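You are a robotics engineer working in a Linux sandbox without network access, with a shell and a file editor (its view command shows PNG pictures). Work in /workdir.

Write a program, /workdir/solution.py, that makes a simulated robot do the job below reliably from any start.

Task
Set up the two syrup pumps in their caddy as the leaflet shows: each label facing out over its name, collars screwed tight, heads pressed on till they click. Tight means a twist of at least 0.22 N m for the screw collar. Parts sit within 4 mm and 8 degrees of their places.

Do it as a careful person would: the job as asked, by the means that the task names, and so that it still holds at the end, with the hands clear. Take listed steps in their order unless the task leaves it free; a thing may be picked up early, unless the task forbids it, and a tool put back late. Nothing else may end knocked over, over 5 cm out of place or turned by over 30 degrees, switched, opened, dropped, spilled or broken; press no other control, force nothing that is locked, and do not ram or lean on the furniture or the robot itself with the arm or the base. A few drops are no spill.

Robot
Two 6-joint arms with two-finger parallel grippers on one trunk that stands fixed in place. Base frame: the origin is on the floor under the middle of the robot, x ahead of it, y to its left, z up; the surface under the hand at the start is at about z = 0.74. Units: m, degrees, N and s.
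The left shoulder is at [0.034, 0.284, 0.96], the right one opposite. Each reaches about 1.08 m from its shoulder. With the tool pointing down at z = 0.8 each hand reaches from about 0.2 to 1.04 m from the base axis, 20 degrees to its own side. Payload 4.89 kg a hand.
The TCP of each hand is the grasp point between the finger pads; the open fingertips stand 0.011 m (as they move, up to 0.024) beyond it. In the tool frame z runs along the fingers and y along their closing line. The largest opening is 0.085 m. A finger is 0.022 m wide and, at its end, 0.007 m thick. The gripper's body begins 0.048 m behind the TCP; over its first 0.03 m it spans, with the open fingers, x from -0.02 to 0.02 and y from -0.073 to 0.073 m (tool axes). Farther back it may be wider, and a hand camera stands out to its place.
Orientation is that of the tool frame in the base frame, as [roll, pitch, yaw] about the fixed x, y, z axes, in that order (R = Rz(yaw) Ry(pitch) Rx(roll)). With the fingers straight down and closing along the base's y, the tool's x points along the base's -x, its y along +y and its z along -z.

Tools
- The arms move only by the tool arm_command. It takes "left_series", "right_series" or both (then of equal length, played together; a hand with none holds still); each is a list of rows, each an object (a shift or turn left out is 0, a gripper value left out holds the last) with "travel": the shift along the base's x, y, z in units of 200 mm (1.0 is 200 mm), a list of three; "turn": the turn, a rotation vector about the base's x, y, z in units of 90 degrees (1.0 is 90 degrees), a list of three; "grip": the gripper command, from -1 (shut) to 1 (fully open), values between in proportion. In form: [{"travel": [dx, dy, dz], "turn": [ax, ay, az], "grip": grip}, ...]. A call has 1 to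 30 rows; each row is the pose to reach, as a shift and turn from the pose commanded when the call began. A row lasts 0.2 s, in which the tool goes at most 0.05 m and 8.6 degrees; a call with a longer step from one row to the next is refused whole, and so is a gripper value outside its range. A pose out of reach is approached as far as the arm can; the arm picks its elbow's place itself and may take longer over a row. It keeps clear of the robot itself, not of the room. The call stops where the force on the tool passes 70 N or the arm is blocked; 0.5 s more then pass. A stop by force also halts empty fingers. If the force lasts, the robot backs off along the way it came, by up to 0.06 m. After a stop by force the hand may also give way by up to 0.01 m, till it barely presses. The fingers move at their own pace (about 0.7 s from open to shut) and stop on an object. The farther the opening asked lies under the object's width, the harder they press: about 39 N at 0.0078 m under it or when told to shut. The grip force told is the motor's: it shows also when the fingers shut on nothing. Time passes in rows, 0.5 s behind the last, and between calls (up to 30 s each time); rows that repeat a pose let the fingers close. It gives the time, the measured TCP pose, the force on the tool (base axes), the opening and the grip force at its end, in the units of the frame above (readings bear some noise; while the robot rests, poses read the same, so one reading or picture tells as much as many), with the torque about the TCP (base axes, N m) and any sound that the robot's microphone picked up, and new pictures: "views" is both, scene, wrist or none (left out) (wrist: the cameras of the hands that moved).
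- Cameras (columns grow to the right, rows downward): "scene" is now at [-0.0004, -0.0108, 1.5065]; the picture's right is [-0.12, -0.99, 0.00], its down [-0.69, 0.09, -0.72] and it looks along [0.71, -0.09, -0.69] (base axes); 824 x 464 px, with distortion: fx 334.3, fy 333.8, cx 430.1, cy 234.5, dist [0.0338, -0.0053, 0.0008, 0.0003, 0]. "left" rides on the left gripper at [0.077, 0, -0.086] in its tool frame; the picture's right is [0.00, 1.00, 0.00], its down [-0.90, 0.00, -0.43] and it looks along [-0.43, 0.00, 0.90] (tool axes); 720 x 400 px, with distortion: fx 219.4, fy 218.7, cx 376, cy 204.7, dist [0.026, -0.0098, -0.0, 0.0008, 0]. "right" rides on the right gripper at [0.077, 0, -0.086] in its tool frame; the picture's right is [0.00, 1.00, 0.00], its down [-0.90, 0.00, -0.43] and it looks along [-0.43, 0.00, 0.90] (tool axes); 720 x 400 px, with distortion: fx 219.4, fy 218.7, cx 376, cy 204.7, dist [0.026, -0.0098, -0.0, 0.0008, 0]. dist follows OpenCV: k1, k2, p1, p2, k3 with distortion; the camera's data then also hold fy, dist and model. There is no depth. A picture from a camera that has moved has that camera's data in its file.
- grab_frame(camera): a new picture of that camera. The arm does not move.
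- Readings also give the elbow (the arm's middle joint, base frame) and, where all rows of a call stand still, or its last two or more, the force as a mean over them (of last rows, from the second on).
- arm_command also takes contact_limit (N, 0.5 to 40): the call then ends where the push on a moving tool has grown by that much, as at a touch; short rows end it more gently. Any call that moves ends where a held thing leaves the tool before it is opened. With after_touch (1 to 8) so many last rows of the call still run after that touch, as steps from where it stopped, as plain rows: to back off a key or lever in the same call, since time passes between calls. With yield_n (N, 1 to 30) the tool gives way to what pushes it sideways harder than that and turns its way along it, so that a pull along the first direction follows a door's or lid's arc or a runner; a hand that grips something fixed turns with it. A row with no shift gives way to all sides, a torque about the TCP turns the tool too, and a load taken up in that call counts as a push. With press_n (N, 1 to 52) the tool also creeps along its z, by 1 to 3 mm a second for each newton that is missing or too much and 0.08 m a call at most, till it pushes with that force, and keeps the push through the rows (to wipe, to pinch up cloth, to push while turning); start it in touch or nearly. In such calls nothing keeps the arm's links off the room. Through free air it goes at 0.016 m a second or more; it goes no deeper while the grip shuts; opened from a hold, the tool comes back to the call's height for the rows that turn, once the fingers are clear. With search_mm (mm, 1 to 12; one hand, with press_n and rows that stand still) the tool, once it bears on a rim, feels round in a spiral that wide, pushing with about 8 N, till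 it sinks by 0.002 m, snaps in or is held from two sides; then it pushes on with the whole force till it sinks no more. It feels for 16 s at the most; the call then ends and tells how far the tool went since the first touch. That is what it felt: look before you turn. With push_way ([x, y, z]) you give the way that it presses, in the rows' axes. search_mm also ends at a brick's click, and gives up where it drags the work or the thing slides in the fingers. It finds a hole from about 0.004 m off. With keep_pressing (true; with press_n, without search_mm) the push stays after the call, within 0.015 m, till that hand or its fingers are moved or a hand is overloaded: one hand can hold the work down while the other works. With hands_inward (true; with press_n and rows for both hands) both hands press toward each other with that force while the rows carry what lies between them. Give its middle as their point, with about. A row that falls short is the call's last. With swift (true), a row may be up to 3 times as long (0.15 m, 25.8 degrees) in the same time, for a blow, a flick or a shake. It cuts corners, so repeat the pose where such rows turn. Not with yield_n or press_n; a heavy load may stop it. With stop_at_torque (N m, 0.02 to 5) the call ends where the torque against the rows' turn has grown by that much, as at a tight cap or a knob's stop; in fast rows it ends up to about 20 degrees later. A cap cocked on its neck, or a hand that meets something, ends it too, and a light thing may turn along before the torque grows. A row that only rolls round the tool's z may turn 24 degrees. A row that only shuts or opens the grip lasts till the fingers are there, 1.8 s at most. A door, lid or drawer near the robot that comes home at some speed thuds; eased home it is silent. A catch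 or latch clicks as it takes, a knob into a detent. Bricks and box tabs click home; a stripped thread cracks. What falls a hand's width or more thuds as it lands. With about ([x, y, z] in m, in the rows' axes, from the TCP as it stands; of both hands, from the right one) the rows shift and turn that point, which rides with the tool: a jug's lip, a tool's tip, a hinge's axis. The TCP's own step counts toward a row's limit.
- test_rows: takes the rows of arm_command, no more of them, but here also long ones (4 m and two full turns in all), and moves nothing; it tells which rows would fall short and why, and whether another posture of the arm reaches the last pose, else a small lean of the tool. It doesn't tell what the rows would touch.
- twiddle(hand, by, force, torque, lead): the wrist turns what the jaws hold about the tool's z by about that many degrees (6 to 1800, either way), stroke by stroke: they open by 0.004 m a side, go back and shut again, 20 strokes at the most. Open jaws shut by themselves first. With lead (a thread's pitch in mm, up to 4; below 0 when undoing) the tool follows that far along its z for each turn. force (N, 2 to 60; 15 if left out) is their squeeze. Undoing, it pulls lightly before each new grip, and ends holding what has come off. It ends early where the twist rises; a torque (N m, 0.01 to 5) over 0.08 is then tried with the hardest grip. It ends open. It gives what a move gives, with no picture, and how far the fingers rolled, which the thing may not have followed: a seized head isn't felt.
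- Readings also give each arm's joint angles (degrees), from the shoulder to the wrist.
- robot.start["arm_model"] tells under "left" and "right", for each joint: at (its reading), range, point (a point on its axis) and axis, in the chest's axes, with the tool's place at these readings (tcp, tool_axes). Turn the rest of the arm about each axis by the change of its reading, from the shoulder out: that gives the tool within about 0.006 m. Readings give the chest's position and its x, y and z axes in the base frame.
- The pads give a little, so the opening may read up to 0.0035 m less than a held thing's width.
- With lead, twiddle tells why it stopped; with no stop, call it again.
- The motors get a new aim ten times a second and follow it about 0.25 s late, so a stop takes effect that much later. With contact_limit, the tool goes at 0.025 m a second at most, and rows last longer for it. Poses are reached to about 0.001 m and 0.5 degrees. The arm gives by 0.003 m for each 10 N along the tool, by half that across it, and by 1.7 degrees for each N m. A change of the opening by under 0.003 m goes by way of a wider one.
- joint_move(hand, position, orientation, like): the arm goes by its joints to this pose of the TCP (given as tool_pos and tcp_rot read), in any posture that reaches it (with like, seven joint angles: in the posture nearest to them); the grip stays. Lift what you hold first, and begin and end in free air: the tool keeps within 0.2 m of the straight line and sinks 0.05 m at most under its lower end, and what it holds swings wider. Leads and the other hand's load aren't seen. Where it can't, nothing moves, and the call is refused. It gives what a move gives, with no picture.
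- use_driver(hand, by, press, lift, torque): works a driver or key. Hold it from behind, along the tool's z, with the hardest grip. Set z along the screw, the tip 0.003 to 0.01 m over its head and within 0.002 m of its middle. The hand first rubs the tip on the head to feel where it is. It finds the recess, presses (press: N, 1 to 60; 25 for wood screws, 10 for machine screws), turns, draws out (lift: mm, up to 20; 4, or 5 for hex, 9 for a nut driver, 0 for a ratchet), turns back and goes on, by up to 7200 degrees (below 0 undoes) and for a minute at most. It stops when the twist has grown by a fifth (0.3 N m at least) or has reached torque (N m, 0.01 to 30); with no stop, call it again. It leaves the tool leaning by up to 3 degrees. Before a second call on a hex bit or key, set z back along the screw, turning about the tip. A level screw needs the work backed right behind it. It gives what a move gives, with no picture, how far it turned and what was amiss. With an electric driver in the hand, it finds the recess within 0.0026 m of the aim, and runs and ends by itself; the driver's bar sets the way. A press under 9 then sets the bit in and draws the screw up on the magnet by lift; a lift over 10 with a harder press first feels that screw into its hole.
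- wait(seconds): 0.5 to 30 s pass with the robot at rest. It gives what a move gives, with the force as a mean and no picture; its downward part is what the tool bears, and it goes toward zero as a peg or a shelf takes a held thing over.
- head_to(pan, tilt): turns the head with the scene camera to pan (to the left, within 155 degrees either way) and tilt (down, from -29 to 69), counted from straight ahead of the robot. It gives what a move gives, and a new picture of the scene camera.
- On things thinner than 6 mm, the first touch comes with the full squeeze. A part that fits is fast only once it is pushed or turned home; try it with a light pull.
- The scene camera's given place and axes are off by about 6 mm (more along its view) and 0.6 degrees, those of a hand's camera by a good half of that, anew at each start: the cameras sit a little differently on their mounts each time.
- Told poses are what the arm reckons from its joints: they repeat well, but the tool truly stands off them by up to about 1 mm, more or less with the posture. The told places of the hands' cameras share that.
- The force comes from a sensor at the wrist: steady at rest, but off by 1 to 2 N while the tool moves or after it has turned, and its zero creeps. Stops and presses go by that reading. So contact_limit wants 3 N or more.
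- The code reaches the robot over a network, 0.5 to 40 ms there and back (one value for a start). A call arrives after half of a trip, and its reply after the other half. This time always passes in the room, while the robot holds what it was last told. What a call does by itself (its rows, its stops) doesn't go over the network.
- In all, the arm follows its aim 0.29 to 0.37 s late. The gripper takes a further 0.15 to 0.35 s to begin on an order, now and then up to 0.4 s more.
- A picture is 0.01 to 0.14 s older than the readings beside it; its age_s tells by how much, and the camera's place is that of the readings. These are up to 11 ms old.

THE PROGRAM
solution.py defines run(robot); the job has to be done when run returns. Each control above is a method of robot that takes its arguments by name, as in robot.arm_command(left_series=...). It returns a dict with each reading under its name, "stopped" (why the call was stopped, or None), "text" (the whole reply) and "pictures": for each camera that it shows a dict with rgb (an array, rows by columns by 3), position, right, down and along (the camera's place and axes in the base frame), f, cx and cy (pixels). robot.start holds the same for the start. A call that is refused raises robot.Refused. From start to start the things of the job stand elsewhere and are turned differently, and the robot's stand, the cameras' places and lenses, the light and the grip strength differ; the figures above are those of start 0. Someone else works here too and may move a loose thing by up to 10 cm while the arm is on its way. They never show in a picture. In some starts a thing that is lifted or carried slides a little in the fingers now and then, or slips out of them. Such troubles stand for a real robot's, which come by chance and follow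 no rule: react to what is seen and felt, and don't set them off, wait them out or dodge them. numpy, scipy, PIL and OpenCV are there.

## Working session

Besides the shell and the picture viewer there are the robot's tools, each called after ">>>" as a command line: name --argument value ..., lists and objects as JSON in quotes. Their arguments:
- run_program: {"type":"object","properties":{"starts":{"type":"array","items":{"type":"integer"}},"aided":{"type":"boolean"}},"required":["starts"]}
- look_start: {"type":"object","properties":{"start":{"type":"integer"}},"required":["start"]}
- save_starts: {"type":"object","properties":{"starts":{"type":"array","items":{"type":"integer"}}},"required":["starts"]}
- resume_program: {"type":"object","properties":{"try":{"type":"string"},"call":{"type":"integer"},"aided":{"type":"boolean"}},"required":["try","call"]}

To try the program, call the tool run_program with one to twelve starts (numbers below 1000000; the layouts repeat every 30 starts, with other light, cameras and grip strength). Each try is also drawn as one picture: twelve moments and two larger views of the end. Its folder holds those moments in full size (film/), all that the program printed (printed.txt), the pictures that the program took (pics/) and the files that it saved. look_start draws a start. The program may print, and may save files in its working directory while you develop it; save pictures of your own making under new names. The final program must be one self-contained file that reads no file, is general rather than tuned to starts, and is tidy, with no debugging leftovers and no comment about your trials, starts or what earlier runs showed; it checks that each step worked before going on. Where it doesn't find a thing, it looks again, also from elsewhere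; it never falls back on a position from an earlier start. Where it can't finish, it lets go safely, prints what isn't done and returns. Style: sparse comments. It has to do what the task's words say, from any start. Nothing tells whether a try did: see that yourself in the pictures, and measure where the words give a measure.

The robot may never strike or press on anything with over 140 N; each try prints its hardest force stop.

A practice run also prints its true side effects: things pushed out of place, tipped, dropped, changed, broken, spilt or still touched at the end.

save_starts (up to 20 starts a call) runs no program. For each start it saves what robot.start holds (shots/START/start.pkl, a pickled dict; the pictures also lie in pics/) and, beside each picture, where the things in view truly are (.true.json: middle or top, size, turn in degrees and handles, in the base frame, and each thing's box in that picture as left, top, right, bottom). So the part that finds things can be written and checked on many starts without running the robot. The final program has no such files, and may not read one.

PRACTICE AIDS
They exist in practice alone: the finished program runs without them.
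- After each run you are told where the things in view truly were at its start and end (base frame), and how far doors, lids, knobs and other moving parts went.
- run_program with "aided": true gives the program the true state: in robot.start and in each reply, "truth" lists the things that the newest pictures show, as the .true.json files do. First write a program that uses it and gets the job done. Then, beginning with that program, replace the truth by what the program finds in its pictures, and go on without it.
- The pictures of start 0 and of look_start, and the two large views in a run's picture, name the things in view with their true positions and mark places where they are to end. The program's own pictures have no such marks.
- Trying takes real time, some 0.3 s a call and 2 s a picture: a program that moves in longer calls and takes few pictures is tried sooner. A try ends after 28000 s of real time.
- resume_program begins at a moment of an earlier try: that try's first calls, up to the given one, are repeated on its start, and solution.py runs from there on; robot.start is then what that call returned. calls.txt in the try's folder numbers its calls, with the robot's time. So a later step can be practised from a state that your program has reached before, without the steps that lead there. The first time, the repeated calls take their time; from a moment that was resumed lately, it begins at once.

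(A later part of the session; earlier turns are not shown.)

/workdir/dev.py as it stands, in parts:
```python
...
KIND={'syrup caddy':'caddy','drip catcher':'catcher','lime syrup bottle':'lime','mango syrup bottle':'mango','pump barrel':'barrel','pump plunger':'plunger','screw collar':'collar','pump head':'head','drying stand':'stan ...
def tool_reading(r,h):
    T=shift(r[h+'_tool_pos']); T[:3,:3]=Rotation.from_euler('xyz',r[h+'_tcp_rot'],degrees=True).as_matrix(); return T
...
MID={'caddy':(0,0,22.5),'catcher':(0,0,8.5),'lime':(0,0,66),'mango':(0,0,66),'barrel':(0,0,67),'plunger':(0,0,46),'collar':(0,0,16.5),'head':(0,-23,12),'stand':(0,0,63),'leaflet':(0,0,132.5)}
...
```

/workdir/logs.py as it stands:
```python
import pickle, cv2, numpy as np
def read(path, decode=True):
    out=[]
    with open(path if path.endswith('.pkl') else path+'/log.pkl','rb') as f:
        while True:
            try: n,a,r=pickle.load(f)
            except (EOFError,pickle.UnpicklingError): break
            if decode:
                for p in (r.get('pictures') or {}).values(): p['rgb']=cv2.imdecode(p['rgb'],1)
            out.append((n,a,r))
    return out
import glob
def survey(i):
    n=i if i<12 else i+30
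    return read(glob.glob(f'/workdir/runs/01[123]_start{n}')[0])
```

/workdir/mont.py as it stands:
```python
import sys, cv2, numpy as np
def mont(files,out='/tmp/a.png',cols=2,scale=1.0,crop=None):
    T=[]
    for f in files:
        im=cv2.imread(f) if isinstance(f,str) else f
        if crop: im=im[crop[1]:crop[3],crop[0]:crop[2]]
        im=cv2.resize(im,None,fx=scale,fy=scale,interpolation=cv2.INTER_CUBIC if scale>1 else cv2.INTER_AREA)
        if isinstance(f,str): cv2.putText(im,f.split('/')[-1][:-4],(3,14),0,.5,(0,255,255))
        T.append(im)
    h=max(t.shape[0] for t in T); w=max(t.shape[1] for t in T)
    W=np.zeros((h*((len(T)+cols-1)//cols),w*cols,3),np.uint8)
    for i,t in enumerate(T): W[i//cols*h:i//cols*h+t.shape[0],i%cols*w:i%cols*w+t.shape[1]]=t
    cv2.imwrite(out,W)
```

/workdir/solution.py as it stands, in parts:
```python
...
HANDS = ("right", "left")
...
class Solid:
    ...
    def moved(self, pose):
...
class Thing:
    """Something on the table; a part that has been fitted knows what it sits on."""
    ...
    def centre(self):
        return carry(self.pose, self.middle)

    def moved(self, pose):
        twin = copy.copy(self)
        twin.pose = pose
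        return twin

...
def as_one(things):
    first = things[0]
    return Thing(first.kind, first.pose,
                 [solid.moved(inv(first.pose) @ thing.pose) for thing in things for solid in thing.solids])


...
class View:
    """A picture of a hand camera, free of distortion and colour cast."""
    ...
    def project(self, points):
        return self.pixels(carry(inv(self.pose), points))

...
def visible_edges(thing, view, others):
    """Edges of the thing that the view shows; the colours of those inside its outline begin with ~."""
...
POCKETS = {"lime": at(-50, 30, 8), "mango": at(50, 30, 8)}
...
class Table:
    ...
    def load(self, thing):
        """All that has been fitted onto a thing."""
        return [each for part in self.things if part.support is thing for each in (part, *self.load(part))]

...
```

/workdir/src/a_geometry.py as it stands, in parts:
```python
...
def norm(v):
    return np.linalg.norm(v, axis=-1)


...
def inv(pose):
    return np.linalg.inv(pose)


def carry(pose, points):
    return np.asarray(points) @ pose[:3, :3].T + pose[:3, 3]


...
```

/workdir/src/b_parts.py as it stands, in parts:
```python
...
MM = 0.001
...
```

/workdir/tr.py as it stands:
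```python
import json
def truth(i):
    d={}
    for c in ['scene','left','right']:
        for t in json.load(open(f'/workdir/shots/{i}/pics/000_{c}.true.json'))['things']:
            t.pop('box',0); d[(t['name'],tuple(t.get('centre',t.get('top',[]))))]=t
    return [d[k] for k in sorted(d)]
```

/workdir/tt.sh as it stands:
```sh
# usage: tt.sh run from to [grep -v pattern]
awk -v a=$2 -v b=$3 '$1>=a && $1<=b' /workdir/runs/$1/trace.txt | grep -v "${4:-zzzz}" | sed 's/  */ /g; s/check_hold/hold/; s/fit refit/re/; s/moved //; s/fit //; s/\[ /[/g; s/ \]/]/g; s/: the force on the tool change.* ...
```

```bash
cd /workdir && export OMP_NUM_THREADS=1 OPENBLAS_NUM_THREADS=1 && cat > replay.py <<'E'
"""Replays a run with its own solution.py and records the calls of fit."""
import sys, pickle, io, contextlib, numpy as np
from logs import read
class Done(BaseException): pass
def record(run):
    L=read('/workdir/runs/'+run); G={}; exec(compile(open(f'/workdir/runs/{run}/solution.py').read(),'sol','exec'),G)
    class R:
        start=L[0][2]; n=0
        class Refused(Exception): pass
        def __getattr__(s,name):
            def call(**a):
                s.n+=1
                if s.n>=len(L) or set(a)!=set(L[s.n][1]): raise Done
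                return L[s.n][2]
            return call
    r=R(); out=[]; f0=G['fit']; v0=G['Arm'].view
    def view(a): v=v0(a); v.n,v.hand=r.n,a.hand; return v
    G['Arm'].view=view
    def fit(t,views,others,*a):
        res=f0(t,views,others,*a); fr=sys._getframe(1); who=fr.f_code.co_name
        if who not in('search','look'):
            group=fr.f_locals.get('things',[t])
            out.append(dict(run=run,n=r.n,who=who,up=fr.f_back.f_code.co_name,things=[(g.kind,g.pose) for g in group],views=[(v.n,v.hand,v.tool,v.mount,v.opening,[(h.kind,h.pose) for h in v.held]) for v in views],others=[(o.kind,o.pose) for o in others],pose=res[0].pose,q=res[1],seen=res[2],truth=L[r.n][2].get('truth')))
        return res
    G['fit']=fit
    with contextlib.redirect_stdout(io.StringIO()):
        try: G['_run'](r)
        except Done: pass
    print(run,r.n,len(L),len(out)); pickle.dump(out,open(f'/workdir/runs/{run}/fits.pkl','wb'))
if __name__=='__main__':
    for a in sys.argv[1:]: record(a)
E
cat >> dev.py <<'E'
@functools.lru_cache(8)
def rawlog(run): return read('/workdir/runs/'+run,False)
def view_at(run,n,hand=None,mount=None,held=None):
    r=rawlog(run)[n][2]; hand=hand or next(h for h in HANDS if h in r['pictures']); p=r['pictures'][hand]
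    if mount is None: mount=pickle.load(open(sorted(glob.glob(f'/workdir/runs/{run}/state*.pkl'))[0],'rb'))['arms'][hand][1]
    return View(dict(p,rgb=cv2.imdecode(p['rgb'],1)),tool_reading(r,hand),mount,min(r[hand+'_finger_gap'],.085),held)
def fits(run): return pickle.load(open(f'/workdir/runs/{run}/fits.pkl','rb'))
def unpack(f):
    n,hand,tool,mount,op,held=f['views'][-1]
    return as_one([Thing(*t) for t in f['things']]),view_at(f['run'],n,hand,mount,Thing(*held[0]) if held else None),[Thing(*o) for o in f['others']]
def crop(view,thing,others=(),size=380,half=None,draw=True):
    f=visible_edges(thing,view,list(others)); u=view.project(f[0]) if f else view.project(thing.centre[None])
    c=(u.min(0)+u.max(0))/2; half=half or np.ptp(u,axis=0).max()/2+12; z=size/2/half
    im=cv2.warpAffine(view.rgb[...,::-1].copy(),np.array([[z,0,size/2-z*c[0]],[0,z,size/2-z*c[1]]]),(size,size),flags=cv2.INTER_CUBIC)
    if f and draw:
        for p,col in zip(u,f[3]): cv2.circle(im,tuple(np.round((p-c)*z+size/2).astype(int).tolist()),1,(255,0,255) if col[0]=='~' else (0,0,255),-1)
    return im
E
(python replay.py 014_start7 014_start11 014_start13 & python replay.py 014_start22 014_start24 014_start25; wait)
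rm -f /tmp/a.png; python - <<'E'
from dev import *
F=fits('014_start7'); ims=[]
for n,who in ((74,'check_hold'),(77,'check_hold'),(156,'check_hold'),(177,'check_hold'),(192,'check_hold'),(194,'check_hold'),(229,'check_hold'),(231,'check_hold'),(201,'refit'),(231,'refit'),(292,'refit'),(239,'refit')):
    f=next(f for f in F if f['n']==n and f['who']==who); t,v,O=unpack(f); ims.append(crop(v,t.moved(f['pose']),O,half=75 if t.kind in POCKETS else None))
mont(ims,cols=4)
E
```

```text
014_start22 459 460 103
014_start24 579 580 79
014_start25 521 522 61
014_start7 504 505 106
014_start11 490 491 117
014_start13 212 213 57
```

View /tmp/a.png

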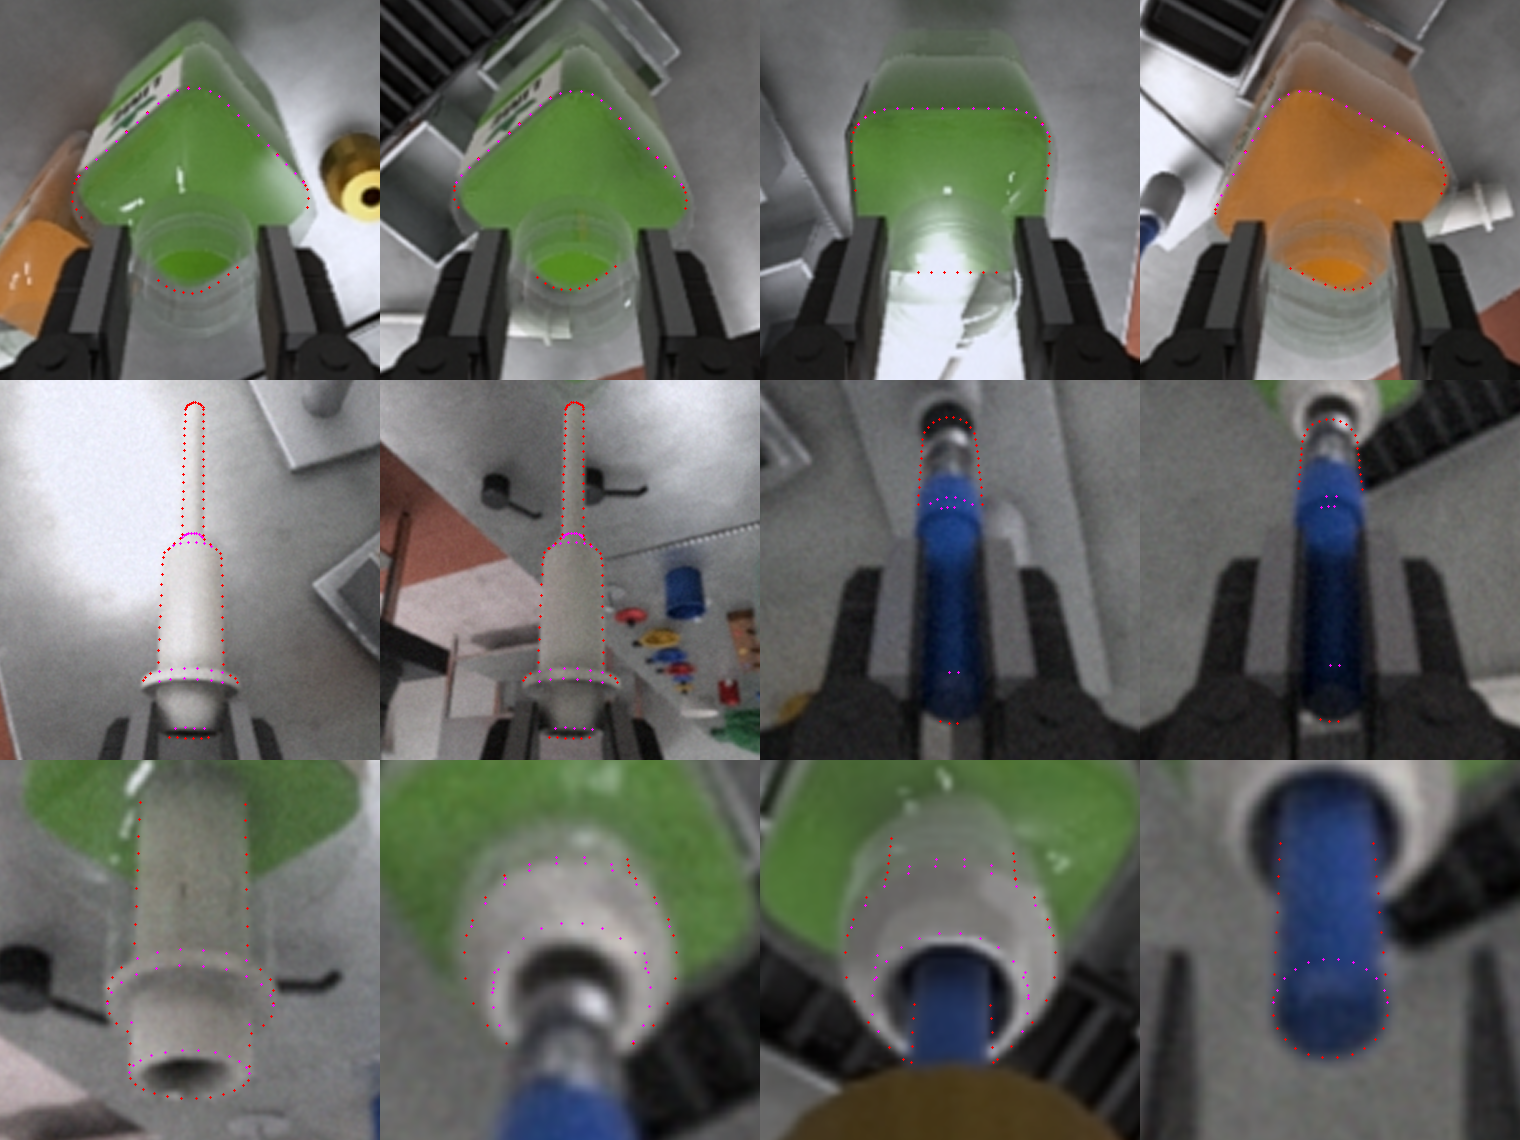

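```bash
cd /workdir && export OMP_NUM_THREADS=1 OPENBLAS_NUM_THREADS=1 && cat > slides.py <<'E'
from dev import *
for run in sys.argv[1:]:
    L=rawlog(run); F=fits(run); out=run+': '; ref=None; last=None
    for f in F:
        k=f['things'][0][0]; c=carry(f['pose'],np.array(MID[k])*MM); T=[t for t in f['truth'] if KIND.get(t['name'])==k]
        if not T: continue
        t=min(T,key=lambda t:norm(c-t['centre'])); h=f['views'][-1][1]
        if f['up']=='grasp':
            m=next((m for m in range(f['n'],len(L)) if any(r.get('grip')==-1 for r in L[m][1].get(h+'_series',[]))),None)
            if m: ref=carry(inv(tool_reading(L[m][2],h)),t['centre'])
        if f['who']=='check_hold' and f['n']!=last:
            last=f['n']; d=(carry(inv(f['views'][-1][2]),t['centre'])-ref)*1000
            if f['up']=='pick': out+=f"\n  {f['n']} {k}" if 0 else f" | {k[:3]}{f['n']}"
            if norm(d)>1.9 or (1<t['tilt']<45): out+=f" {f['up'][:3]}({d[0]:.0f},{d[1]:.0f},{d[2]:.0f},t{t['tilt']})"
    print(out)
E
python slides.py 014_start{7,11,13,22,24,25}
python - <<'E'
from dev import *
L=rawlog('014_start7'); print([t for t in L[231][2]['truth'] if 'plunger' in t['name']])
E
```

```text
014_start7:  | cat57 | lim74 pic(-0,-1,6,t0) ins(-0,-1,6,t2) ins(0,-1,7,t2) put(0,-1,7,t1) | lim156 | man173 | bar192 | bar210 ins(-1,0,0,t2) | plu229 ins(-1,1,-0,t3) | plu248 pic(-1,0,2,t0) ins(-0,0,2,t4) | col290 | col350 | hea454 | hea477 ins(1,1,1,t3)
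014_start11:  | cat40 | lim56 | man73 | bar90 ins(0,-1,0,t5) | bar119 | bar144 ins(-0,0,0,t7) | plu175 ins(0,-0,0,t3) | plu216 ins(-1,0,0,t4) | col236 | col291 | hea347 | hea432
014_start13:  | cat66 | lim83 | man101 | bar118 ins(-1,1,1,t2) ins(-0,1,2,t2) ins(-1,1,2,t2) ins(-1,1,3,t2) ins(-1,1,3,t2) ins(-0,1,4,t2)
014_start22:  | cat40 | lim57 | man73 | bar91 | bar110 | plu131 ins(0,0,0,t3) | plu171 ins(-1,0,0,t2) | col202 | col259 | hea317 ins(1,-1,-24,t2) ins(1,-0,-23,t14) ins(2,0,-23,t17) ins(2,0,-23,t16)
014_start24:  | cat53 | lim69 | lim90 | man106 | bar123 | bar181 ins(-3,-1,4,t4) | plu207 ins(-0,-1,0,t3) ins(0,-1,0,t6) ins(1,-1,-1,t10) ins(0,-1,-0,t12) ins(1,-1,-1,t12) ins(1,-1,-0,t12) ins(2,-1,0,t13) ins(4,-1,-0,t19) ins(5,-1,-1,t19) ins(5,-1,-2,t20)
014_start25:  | cat53 ins(2,-0,-1,t0) | lim69 | man85 | bar101 ins(1,-2,-2,t1) | bar121 ins(-5,-1,6,t8) ins(-5,0,6,t8) ins(-6,-1,6,t1) ins(-5,-1,6,t2) ins(-5,-1,7,t2) ins(-4,-1,7,t1) ins(-3,-1,7,t2) ins(-3,-0,7,t2)
[{'name': 'pump plunger', 'centre': [0.746, 0.003, 0.963], 'size': [0.014, 0.014, 0.092], 'yaw': -87.0, 'tilt': 3, 'foot_top_z': [0.916, 1.009]}, {'name': 'pump plunger', 'centre': [0.717, 0.222, 0.792], 'size': [0.014, 0.014, 0.092], 'yaw': -90.0, 'tilt': 0, 'foot_top_z': [0.746, 0.838]}]
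```

```bash
cd /workdir && bash tt.sh 014_start11 349 364; echo; bash tt.sh 014_start22 319 333 fit;  echo; bash tt.sh 014_start25 121 132 
```

```text
349 . look/look r 817.5 [822. -79.4 975.3] F [-0.1 -0.1 -1.7] T [0.03, -0.04, 0.06] g 29.6 32.1 
349 hold head q 0.82 seen 43 [0.1 0.1 0.] [-0. -0. 0.2] err [0.8 -0.6 -0.1] yaw 0 tilt 0.1/0
349 hold head q 0.84 seen 43 [0. 0.2 0.1] [-0.5 -0.1 0.1] err [0.7 -0.4 0.] yaw 0 tilt 0.5/0
349 re barrel q 0.34 seen 24 [0. 1.4 0.] [0. 0. 0.] err [0.7 1.6 -0.] yaw 108 tilt 0.0/0
350 . lower/move r 818.6 [822.3 -78.2 965.] F [-0.2 -0.4 -1.3] T [0.03, -0.03, 0.03] g 29.6 32.2 
351 . lower/feel r 820.8 [822.3 -78.2 955.] F [0.3 -0.4 -0.8] T [-0.04, 0.04, 0.02] g 29.6 31.8 ) TOUCH
352 . press/move r 821.8 [822.2 -78.4 954.] F [-0.1 -0.2 0.1] T [-0.06, -0.02, 0.0] g 29.6 32.7 
353 . press/move r 822.7 [822.4 -78.2 953.9] F [-0.5 -0.5 3.5] T [-0.11, -0.04, 0.01] g 29.6 31.7 
354 . press/move r 823.6 [822.4 -78.4 953.4] F [-0.4 -0.7 4.6] T [-0.1, 0.01, 0.0] g 29.6 32.1 
355 . press/move r 824.5 [822.7 -78.7 952.9] F [-0.1 -0.8 6.1] T [-0.11, 0.03, 0.0] g 29.6 31.5 
356 . press/move r 825.4 [823.1 -78.1 952.4] F [-0.4 -1.6 7.8] T [-0.08, 0.02, 0.0] g 29.6 32.0 
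357 . press/move r 826.3 [822.7 -78.4 951.5] F [-0.1 -1. 9.2] T [-0.15, 0.01, 0.0] g 29.6 32.0 
358 . press/move r 827.2 [822.8 -78.1 949.1] F [-0.2 -1.6 8.] T [-0.13, 0.02, -0.01] g 29.6 31.4 
359 . press/move r 828.2 [822.9 -78.5 947.7] F [-0.3 -0.9 7.4] T [-0.13, 0.03, 0.0] g 29.6 32.2 snap 
359 TROUBLE the head does not click
359 ADVANCE head lime t=828.2
359 INSERT head lime t=828.2
360 . carry_over/travel r 829.1 [822.1 -78.4 973.3] F [-0.1 -0.3 -4.6] T [0.02, -0.05, 0.0] g 29.6 32.3 
361 . look/look r 830.0 [822. -78.1 974.1] F [0. 0.1 -4.5] T [-0.06, -0.02, 0.0] g 29.6 32.3 
361 hold head q 0.79 seen 43 [-0. -0. 0.] [0. -0. -0.] err [0.9 -0.3 0.7] yaw -0 tilt 0.1/0
361 hold head q 0.81 seen 43 [-0.1 0.1 0.2] [-0.3 -0.1 -0.1] err [0.9 -0.2 0.9] yaw -1 tilt 0.3/0
361 re barrel q 0.67 seen 16 [-0.2 -5.4 0.] [0. 0. 0.] err [1.5 -4.8 -15.] yaw 107 tilt 0.0/0
362 . lower/move r 831.1 [822.7 -83.3 965.4] F [0.5 0.8 -4.3] T [-0.07, 0.06, 0.0] g 29.6 32.1 
363 . lower/feel r 833.0 [822.7 -83. 959.5] F [-0.1 -0.3 -2.3] T [0.11, -0.05, 0.02] g 29.6 31.6 ) TOUCH
364 . insert/lower r 834.1 [824.1 -83.1 961.9] F [-0.1 -0.3 -4.] T [0.07, 0.02, -0.01] g 29.6 31.8 

319 . look/look r 698.0 [806.4 -16.8 975.1] F [-2.2 -2.5 -1.6] T [0.31, -0.41, -0.1] g 30.0 30.4 
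320 . lower/move r 699.2 [804.6 -16. 964.7] F [-2.2 -2.5 -2.2] T [0.33, -0.4, -0.1] g 30.0 30.7 
321 . lower/feel r 701.3 [805.3 -15.9 954.9] F [1.4 -0.3 0.5] T [0.05, 0.1, 0.0] g 30.0 30.7 ) TOUCH
322 . press/move r 702.2 [805.4 -15.9 954.8] F [1.1 0.5 2.4] T [-0.07, 0.09, 0.0] g 30.0 30.7 
323 . press/move r 703.0 [805.4 -15.8 954.7] F [0.7 0.2 4.9] T [-0.03, 0.04, 0.0] g 30.0 30.6 
324 . press/move r 703.9 [805.3 -15.9 953.2] F [1.9 -0.3 4.2] T [0.04, 0.08, -0.01] g 30.0 31.0 
325 . press/move r 704.8 [805.6 -15.8 952.8] F [1.6 0.1 5.2] T [-0.02, 0.16, 0.0] g 30.0 30.5 
326 . press/move r 705.7 [805.9 -15.7 952.2] F [1.8 -0.2 6.7] T [0.03, 0.17, 0.01] g 30.0 30.5 
327 . press/move r 706.5 [805.9 -16. 951.4] F [1.2 -0.1 8.9] T [0.02, 0.1, 0.0] g 30.0 30.3 
328 . press/move r 707.4 [805.3 -16. 951.] F [2. -0.2 10.6] T [0.01, 0.11, 0.01] g 30.0 31.1 
329 . press/move r 708.3 [805.7 -16. 948.1] F [2. 0.5 8.2] T [-0.08, 0.22, 0.0] g 30.0 30.4 snap 
329 TROUBLE the head does not click
329 ADVANCE head lime t=708.3
329 INSERT head lime t=708.3
330 . carry_over/travel r 709.2 [804.9 -15.9 974.5] F [1.3 -0.3 -4.9] T [0.02, 0.16, 0.0] g 30.0 30.2 
331 . look/look r 710.0 [805.1 -15.9 974.9] F [1. 0. -4.9] T [0.0, 0.1, 0.0] g 30.0 30.9 
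332 . lower/move r 711.3 [809.2 -16.6 965.3] F [1.1 0. -4.] T [0.01, 0.16, 0.0] g 30.0 30.4 
333 . lower/feel r 713.0 [809.2 -16.4 960.2] F [-0.4 -0.7 -3.1] T [0.06, -0.07, -0.01] g 30.0 30.9 ) TOUCH

121 . pick/look r 258.0 [883.2 57.6 813.6] F [-0.2 0.1 -0.4] T [0.01, 0.0, -0.02] g 20.5 25.2 
121 hold barrel q 0.24 seen 70 [-0.2 0.1 0.] [-0. 0. 0.2] err [-1. 1. -0.7] yaw -1 tilt 85.3/84
121 hold barrel q 0.26 seen 67 [-0. -1.5 1.2] [-2.7 0.1 -0.] err [-0.7 -0.5 0.4] yaw -2 tilt 82.6/84
121 INSERT barrel mango t=258.0
122 . carry_over/travel r 263.2 [742.1 -87.9 1078.] F [2. -0.7 -6.8] T [-0.65, -0.14, -0.02] g 20.5 24.2 
123 . carry_over/travel r 264.0 [741.8 -88.7 1048.3] F [1.3 -0.8 -6.7] T [-0.63, -0.21, 0.07] g 20.5 24.3 
124 . look/look r 264.9 [742. -88.9 1048.2] F [1.6 -0.9 -6.7] T [-0.61, -0.18, 0.06] g 20.5 25.4 
124 hold barrel q 0.41 seen 68 [1.6 -2.6 0.] [0. -0. -0.] err [-2.6 4.5 -0.1] yaw -14 tilt 0.2/8
124 hold barrel q 0.44 seen 68 [1.9 -3.2 1.] [-5.7 -3.1 -0.3] err [-2.4 3.9 0.9] yaw -14 tilt 6.3/8
124 re mango q 0.67 seen 28 [-0.1 -0.3 0.] [0. 0. 0.] err [-0.8 0. 0.] yaw -0 tilt 0.0/0
125 . lower/move r 266.0 [740.2 -85.9 1031.2] F [1.9 -1.1 -6.7] T [-0.6, -0.18, 0.04] g 20.5 25.1 
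126 . lower/feel r 267.5 [740.2 -85.9 1027.8] F [0.2 -0.1 0.7] T [0.0, 0.03, -0.03] g 20.5 25.0 ) TOUCH
127 . insert/lower r 268.6 [741.1 -86. 1030.3] F [-0.1 0.2 -0.4] T [-0.03, -0.02, 0.0] g 20.5 25.1 
128 . lower/feel r 270.0 [741. -85.4 1027.6] F [0. 0. 0.8] T [-0.03, -0.01, -0.01] g 20.5 25.3 ) TOUCH
129 . insert/lower r 271.1 [739.4 -86.4 1030.6] F [0. 0.1 0.] T [0.01, 0.02, -0.02] g 20.5 24.7 
130 . lower/feel r 272.6 [739.2 -86.5 1027.6] F [-0.1 0. 0.5] T [-0.03, -0.04, 0.05] g 20.5 24.9 ) TOUCH
131 . insert/lower r 273.7 [740.4 -85.3 1030.4] F [0.2 -0.1 -0.2] T [0.02, 0.01, 0.01] g 20.5 24.5 
132 . lower/feel r 275.1 [740.4 -84.9 1027.8] F [0.1 0.1 0.8] T [-0.04, -0.02, -0.02] g 20.5 24.6 ) TOUCH
```

```bash
cd /workdir && ls && wc -l src/* && cat src/a_geometry.py src/b_parts.py
```

```text
build.sh
camlib.py
det.sh
dev.py
dims.py
ed.py
explib.py
grip_fit.npz
grip_fit.py
logs.py
mont.py
old
pics
prof.py
replay.py
runs
shots
sim.py
slides.py
solution.py
src
start0
survey_exp.py
t1.py
t2.py
t3.py
t4.py
t4s.py
t5.py
t6.py
t7.py
t8.py
t9.py
tr.py
tt.sh
u1.py
u2.py
u3.py
u4.py
u5.py
u6.py
u7.py
u8.py
u9.py
why.py
  149 src/a_geometry.py
  159 src/b_parts.py
  269 src/c_vision.py
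  223 src/d_search.py
  112 src/dev_log.py
  234 src/e_plan.py
  114 src/f_arm.py
  185 src/g_table.py
  316 src/h_job.py
 1761 total
"""Sets up two syrup pumps in their caddy, in the order of the leaflet."""
import collections
import contextlib
import copy
import functools
import itertools

import cv2
import numpy as np
from scipy import fft, ndimage
from scipy.spatial.transform import Rotation

TABLE = 0.74
X, Y, Z = np.eye(3)
HANDS = ("right", "left")
SIDE = {"right": -1.0, "left": 1.0}


class Trouble(Exception):
    """A step did not work."""


class NoWay(Trouble):
    """The arm has no way to do a move, and has not begun it."""


# ---------------------------------------------------------------- geometry

def norm(v):
    return np.linalg.norm(v, axis=-1)


def unit(v):
    return v / np.maximum(norm(v), 1e-12)[..., None]


def wrap(degrees):
    return (degrees + 180.0) % 360.0 - 180.0


def shift(offset):
    pose = np.eye(4)
    pose[:3, 3] = offset
    return pose


def spin(rotvec):
    """Pose turned by a rotation vector in degrees."""
    pose = np.eye(4)
    pose[:3, :3] = cv2.Rodrigues(np.radians(np.asarray(rotvec, float)))[0]
    return pose


def spin_about(point, rotvec):
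    return shift(point) @ spin(rotvec) @ shift(-np.asarray(point))


def on_table(x, y, yaw):
    return shift([x, y, TABLE]) @ spin(Z * yaw)


def inv(pose):
    return np.linalg.inv(pose)


def carry(pose, points):
    return np.asarray(points) @ pose[:3, :3].T + pose[:3, 3]


def turn_between(a, b):
    return np.degrees(cv2.Rodrigues(b[:3, :3] @ a[:3, :3].T)[0][:, 0])


def apart(a, b):
    return norm(a[:3, 3] - b[:3, 3])


def yaw_of(pose):
    return np.degrees(np.arctan2(pose[1, 0], pose[0, 0]))


def tilt_of(pose):
    return np.degrees(np.arccos(np.clip(pose[2, 2], -1, 1)))


def blend(a, b, share):
    pose = spin(turn_between(a, b) * share) @ a
    pose[:3, 3] = a[:3, 3] + (b[:3, 3] - a[:3, 3]) * share
    return pose


def line(a, b, step=0.04, degrees=8.0):
    count = int(max(1, np.ceil(apart(a, b) / step), np.ceil(norm(turn_between(a, b)) / degrees)))
    return [blend(a, b, (k + 1) / count) for k in range(count)]


DOWN = spin(Y * 180)


def pointing(yaw, tilt=0.0, roll=0.0):
    """Tool turned down; a positive tilt lowers its camera."""
    return spin(Z * yaw) @ spin(X * roll) @ spin(-Y * tilt) @ DOWN


# ---------------------------------------------------------------- the arms

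MOUNT = np.array([0.06, -0.42, 0.96])
UPPER_ARM, FOREARM, OFFSET, WRIST, TOOL = 0.425, 0.392, 0.134, 0.1, 0.242
JOINT_LOW = np.array([-70, -40, 12, -45, 15, -170])
JOINT_HIGH = np.array([70, 105, 150, 260, 165, 170])
FULL_OPENING = 0.085


def mirror(hand):
    return np.array([1.0, -SIDE[hand], 1.0])


def distance_from(hand, point):
    return norm((np.asarray(point) - MOUNT * mirror(hand))[..., :2])


def solve_arm(hand, poses):
    """Joint angles (NaN out of reach) and the corner points of the arm, from the wrist inward."""
    flip = mirror(hand)
    poses = np.asarray(poses).reshape(-1, 4, 4)
    tool_x, tool_z = poses[:, :3, 0] * flip, poses[:, :3, 2] * flip
    wrist = poses[:, :3, 3] * flip - TOOL * tool_z - MOUNT
    with np.errstate(invalid="ignore"):
        q1 = np.arctan2(wrist[:, 1], wrist[:, 0]) - np.arcsin(OFFSET / norm(wrist[:, :2]))
        out = np.stack([np.cos(q1), np.sin(q1), 0 * q1], 1)
        across = np.cross(Z, out)
        pitch = np.arctan2(-(tool_z * out).sum(1), -tool_z[:, 2])
        link = out * np.cos(pitch)[:, None] - Z * np.sin(pitch)[:, None]
        end = wrist - WRIST * link - OFFSET * across
        q3 = np.arccos(((end ** 2).sum(1) - UPPER_ARM ** 2 - FOREARM ** 2) / (2 * UPPER_ARM * FOREARM))
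        q2 = (np.arctan2((end * out).sum(1), end[:, 2])
              - np.arctan2(FOREARM * np.sin(q3), UPPER_ARM + FOREARM * np.cos(q3)))
        q5 = np.arccos((tool_z * across).sum(1))
        q6 = np.arctan2(-(np.cross(tool_z, link) * tool_x).sum(1), -(link * tool_x).sum(1))
        joints = np.degrees(np.stack([q1, q2, q3, q2 + q3 - pitch, q5, q6], 1))
        joints[~((joints >= JOINT_LOW) & (joints <= JOINT_HIGH)).all(1)] = np.nan
    elbow = UPPER_ARM * (out * np.sin(q2)[:, None] + Z * np.cos(q2)[:, None])
    corners = np.stack([wrist, wrist - WRIST * link, end, elbow], 1)
    return joints, (corners + MOUNT) * flip


def fingertip(opening):
    """How far the fingertips stand beyond the TCP."""
    return np.sqrt(0.0571 ** 2 - (opening / 2 - 0.005) ** 2) - 0.032


# ---------------------------------------------------------------- shapes

MM = 0.001


def at(x=0.0, y=0.0, z=0.0):
    return shift(np.array([x, y, z]) * MM)


class Solid:
    """Convex piece: a rounded rectangle drawn out along z, perhaps tapering. Sizes in mm."""

    def __init__(self, colour, width, depth, low, high, frame=at(), corner=0.0, taper=(1, 1)):
        self.colour, self.corner = colour, corner * MM
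        self.half = np.array([width, depth, high - low]) * MM / 2
        self.pose = frame @ at(z=(low + high) / 2)
        outline = []
        for quarter, sign in enumerate([(1, 1), (-1, 1), (-1, -1), (1, -1)]):
            for angle in np.radians(90 * quarter + np.linspace(0, 90, 7 if corner else 1)):
                outline.append(sign * (self.half[:2] - self.corner)
                               + self.corner * np.array([np.cos(angle), np.sin(angle)]))
        outline = np.array(outline)
        outline = outline[norm(outline - np.roll(outline, 1, 0)) > 1e-6]
        foot, top = (carry(self.pose, np.c_[outline * scale, np.full(len(outline), end * self.half[2])])
                     for scale, end in zip(taper, (-1, 1)))
        self.corners = np.r_[foot, top]
        sides = unit(np.cross(np.roll(foot, -1, 0) - foot, top - foot))
        up = np.tile(self.pose[:3, 2], (len(foot), 1))
        self.normals = np.r_[sides, -up[:1], up[:1]]
        self.offsets = (self.normals * np.r_[foot, foot[:1], top[:1]]).sum(1)

        starts, ends = np.r_[foot, foot, top], np.r_[top, np.roll(foot, -1, 0), np.roll(top, -1, 0)]
        counts = np.maximum(1, np.round(norm(ends - starts) / 0.004)).astype(int)
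        index = np.repeat(np.arange(len(counts)), counts)
        steps = ((ends - starts) / counts[:, None])[index]
        middles = starts[index] + steps * (np.concatenate([np.arange(c) for c in counts])[:, None] + 0.5)
        # For each bit of edge: its middle, its extent and the normals of the two faces that meet there.
        self.edges = np.stack([middles, steps, np.r_[sides, sides, sides][index],
                               np.r_[np.roll(sides, 1, 0), -up, up][index]], 1)

    def skin(self):
        """Points spread over the surface."""
        spacing = np.clip(self.half.min(), 0.006, 0.012)
        axes = [np.linspace(-h, h, int(np.ceil(2 * h / spacing)) + 1) for h in self.half]
        points = np.stack(np.meshgrid(*axes), -1).reshape(-1, 3)
        points = points[(np.abs(points) > self.half - 1e-9).any(1)]
        core = np.clip(points[:, :2], self.corner - self.half[:2], self.half[:2] - self.corner)
        rest = points[:, :2] - core
        points[:, :2] = core + unit(rest) * np.minimum(norm(rest), self.corner)[:, None]
        return carry(self.pose, points)

    def moved(self, pose):
        twin = copy.copy(self)
        twin.skin, twin.corners, twin.pose = carry(pose, self.skin), carry(pose, self.corners), pose @ self.pose
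        twin.normals, twin.edges = self.normals @ pose[:3, :3].T, self.edges @ pose[:3, :3].T
        twin.offsets = self.offsets + twin.normals @ pose[:3, 3]
        twin.edges[:, 0] += pose[:3, 3]
        return twin


def outside(local, half, corner):
    """Signed distance of points from a solid, in its own frame."""
    def joined(a, b):
        return np.sqrt(np.maximum(a, 0) ** 2 + np.maximum(b, 0) ** 2) + np.minimum(np.maximum(a, b), 0)

    x, y, z = (np.abs(local[..., k]) - half[..., k] for k in range(3))
    return joined(joined(x + corner, y + corner) - corner, z)


def rod(colour, diameter, low, high, frame=at(), taper=(1, 1)):
    return Solid(colour, diameter, diameter, low, high, frame, diameter / 2, taper)


def bar(colour, width, thickness, start, end, corner=0.0):
    """Solid between two points (y, z)."""
    dy, dz = np.subtract(end, start)
    frame = at(0, *start) @ spin(X * np.degrees(np.arctan2(-dy, dz)))
    return Solid(colour, width, thickness, 0, np.hypot(dy, dz), frame, corner)


def pocket_walls(x):
    return [Solid("steel", 63.6, 2.5, 8, 45, at(x, 30) @ spin(Z * turn) @ at(y=30.55)) for turn in (0, 90, 180, 270)]


def bottle(colour):
    return [Solid(colour, 53.6, 53.6, 88.9, 89, corner=11), Solid("syrup", 53, 53, 3, 88.6, corner=11),
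            Solid("glass", 56, 56, 0, 100, corner=12), rod("glass", 46, 100, 110), rod("glass", 31, 110, 132)]


# Glass and syrup show no edges that can be relied on.
SHAPES = {
    "caddy": [Solid("steel", 183, 138, 0, 8), *pocket_walls(-50), *pocket_walls(50),
              Solid("steel", 171.5, 2.5, 8, 13, at(y=-61.75)),
              *[Solid("steel", 2.5, 60.5, 8, 13, at(x, -30.25)) for x in (-84.5, 84.5)]],
    "catcher": [Solid("black", 160, 53.6, 0, 16.6, corner=6.5)],
    "lime": bottle("green"),
    "mango": bottle("orange"),
    "barrel": [rod("white", 7.6, 0, 64), rod("white", 21, 64, 72.5, taper=(0.36, 1)), rod("white", 21, 72.5, 134),
               rod("white", 30, 118, 121)],
    "plunger": [rod("blue", 14.4, 0, 44), rod("blue", 10, 44, 92)],
    "collar": [rod("gold", 40, 0, 19), rod("gold", 29, 19, 32.6), rod("hole", 11.4, 32.5, 32.7)],
    "head": [rod("black", 30, 0, 22.5), rod("black", 30, 22.5, 24, taper=(1, 0.9)),
             bar("black", 7.5, 7.5, (-14, 17), (-49.3, 17), 3.75),
             bar("black", 7.5, 7.5, (-49.3, 17), (-58, 9.5), 3.75)],
    "stand": [Solid("steel", 70, 250, 0, 5), *[rod("steel", 21.4, 5, 44.5, at(y=y)) for y in (-93, -31)],
              *[rod("steel", 29, 5, 126, at(y=y)) for y in (31, 93)],
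              *[rod("hole", 22.5, 125.9, 126.1, at(y=y)) for y in (31, 93)]],
    "leaflet": [bar("white", 420, 3, (-95, 0), (54, 265)), Solid("glass", 420, 180, 0, 15, at(y=5)),
                Solid("glass", 420, 130, 0, 85, at(y=30))],
}


@functools.lru_cache(None)
def gripper(opening_mm):
    """The hand in the tool frame: four pieces for the fingers, then links, body, camera and wrist."""
    half, tip = opening_mm / 2, fingertip(opening_mm * MM) / MM
    knee = np.array([55, -63.5]) + np.array([7, -23.5]) * opening_mm * MM / FULL_OPENING
    solids = []
    for side in (-1, 1):
        solids[:0] = [Solid("hand", 22, 7, tip - 37.5, tip, at(y=side * (half + 3.5))),
                      Solid("hand", 15, 6, tip - 45, tip - 8, at(y=side * (half + 10)))]
        solids += [bar("hand", 39, 14, (side * 13, -77), (side * (half + 10), tip - 41)),
                   bar("hand", 27, 13, (side * knee[0], knee[1]), (side * (half + 25), tip - 46))]
    return solids + [Solid("hand", 24, 40, -62, -48), Solid("hand", 75, 85, -150, -62, corner=37),
                     Solid("camera", 70, 60, -135, -75, at(x=78), corner=15), rod("camera", 95, -290, -150)]


class Thing:
    """Something on the table; a part that has been fitted knows what it sits on."""

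    def __init__(self, kind, pose, solids=None):
        self.kind, self.pose, self.solids = kind, pose, solids or SHAPES[kind]
        self.support, self.home, self.doubts = None, False, 0
        self.outlined = [solid for solid in self.solids if solid.colour not in ("glass", "syrup")]
        corners = np.concatenate([solid.corners for solid in self.solids])
        self.middle = (corners.min(0) + corners.max(0)) / 2
        self.radius = norm(corners - self.middle).max()

    @property
    def centre(self):
        return carry(self.pose, self.middle)

    def moved(self, pose):
        twin = copy.copy(self)
        twin.pose = pose
        return twin

    def distance(self, points):
        return np.min([outside(carry(inv(self.pose @ solid.pose), points), solid.half, solid.corner)
                       for solid in self.solids], 0)


def as_one(things):
    first = things[0]
    return Thing(first.kind, first.pose,
                 [solid.moved(inv(first.pose) @ thing.pose) for thing in things for solid in thing.solids])
```

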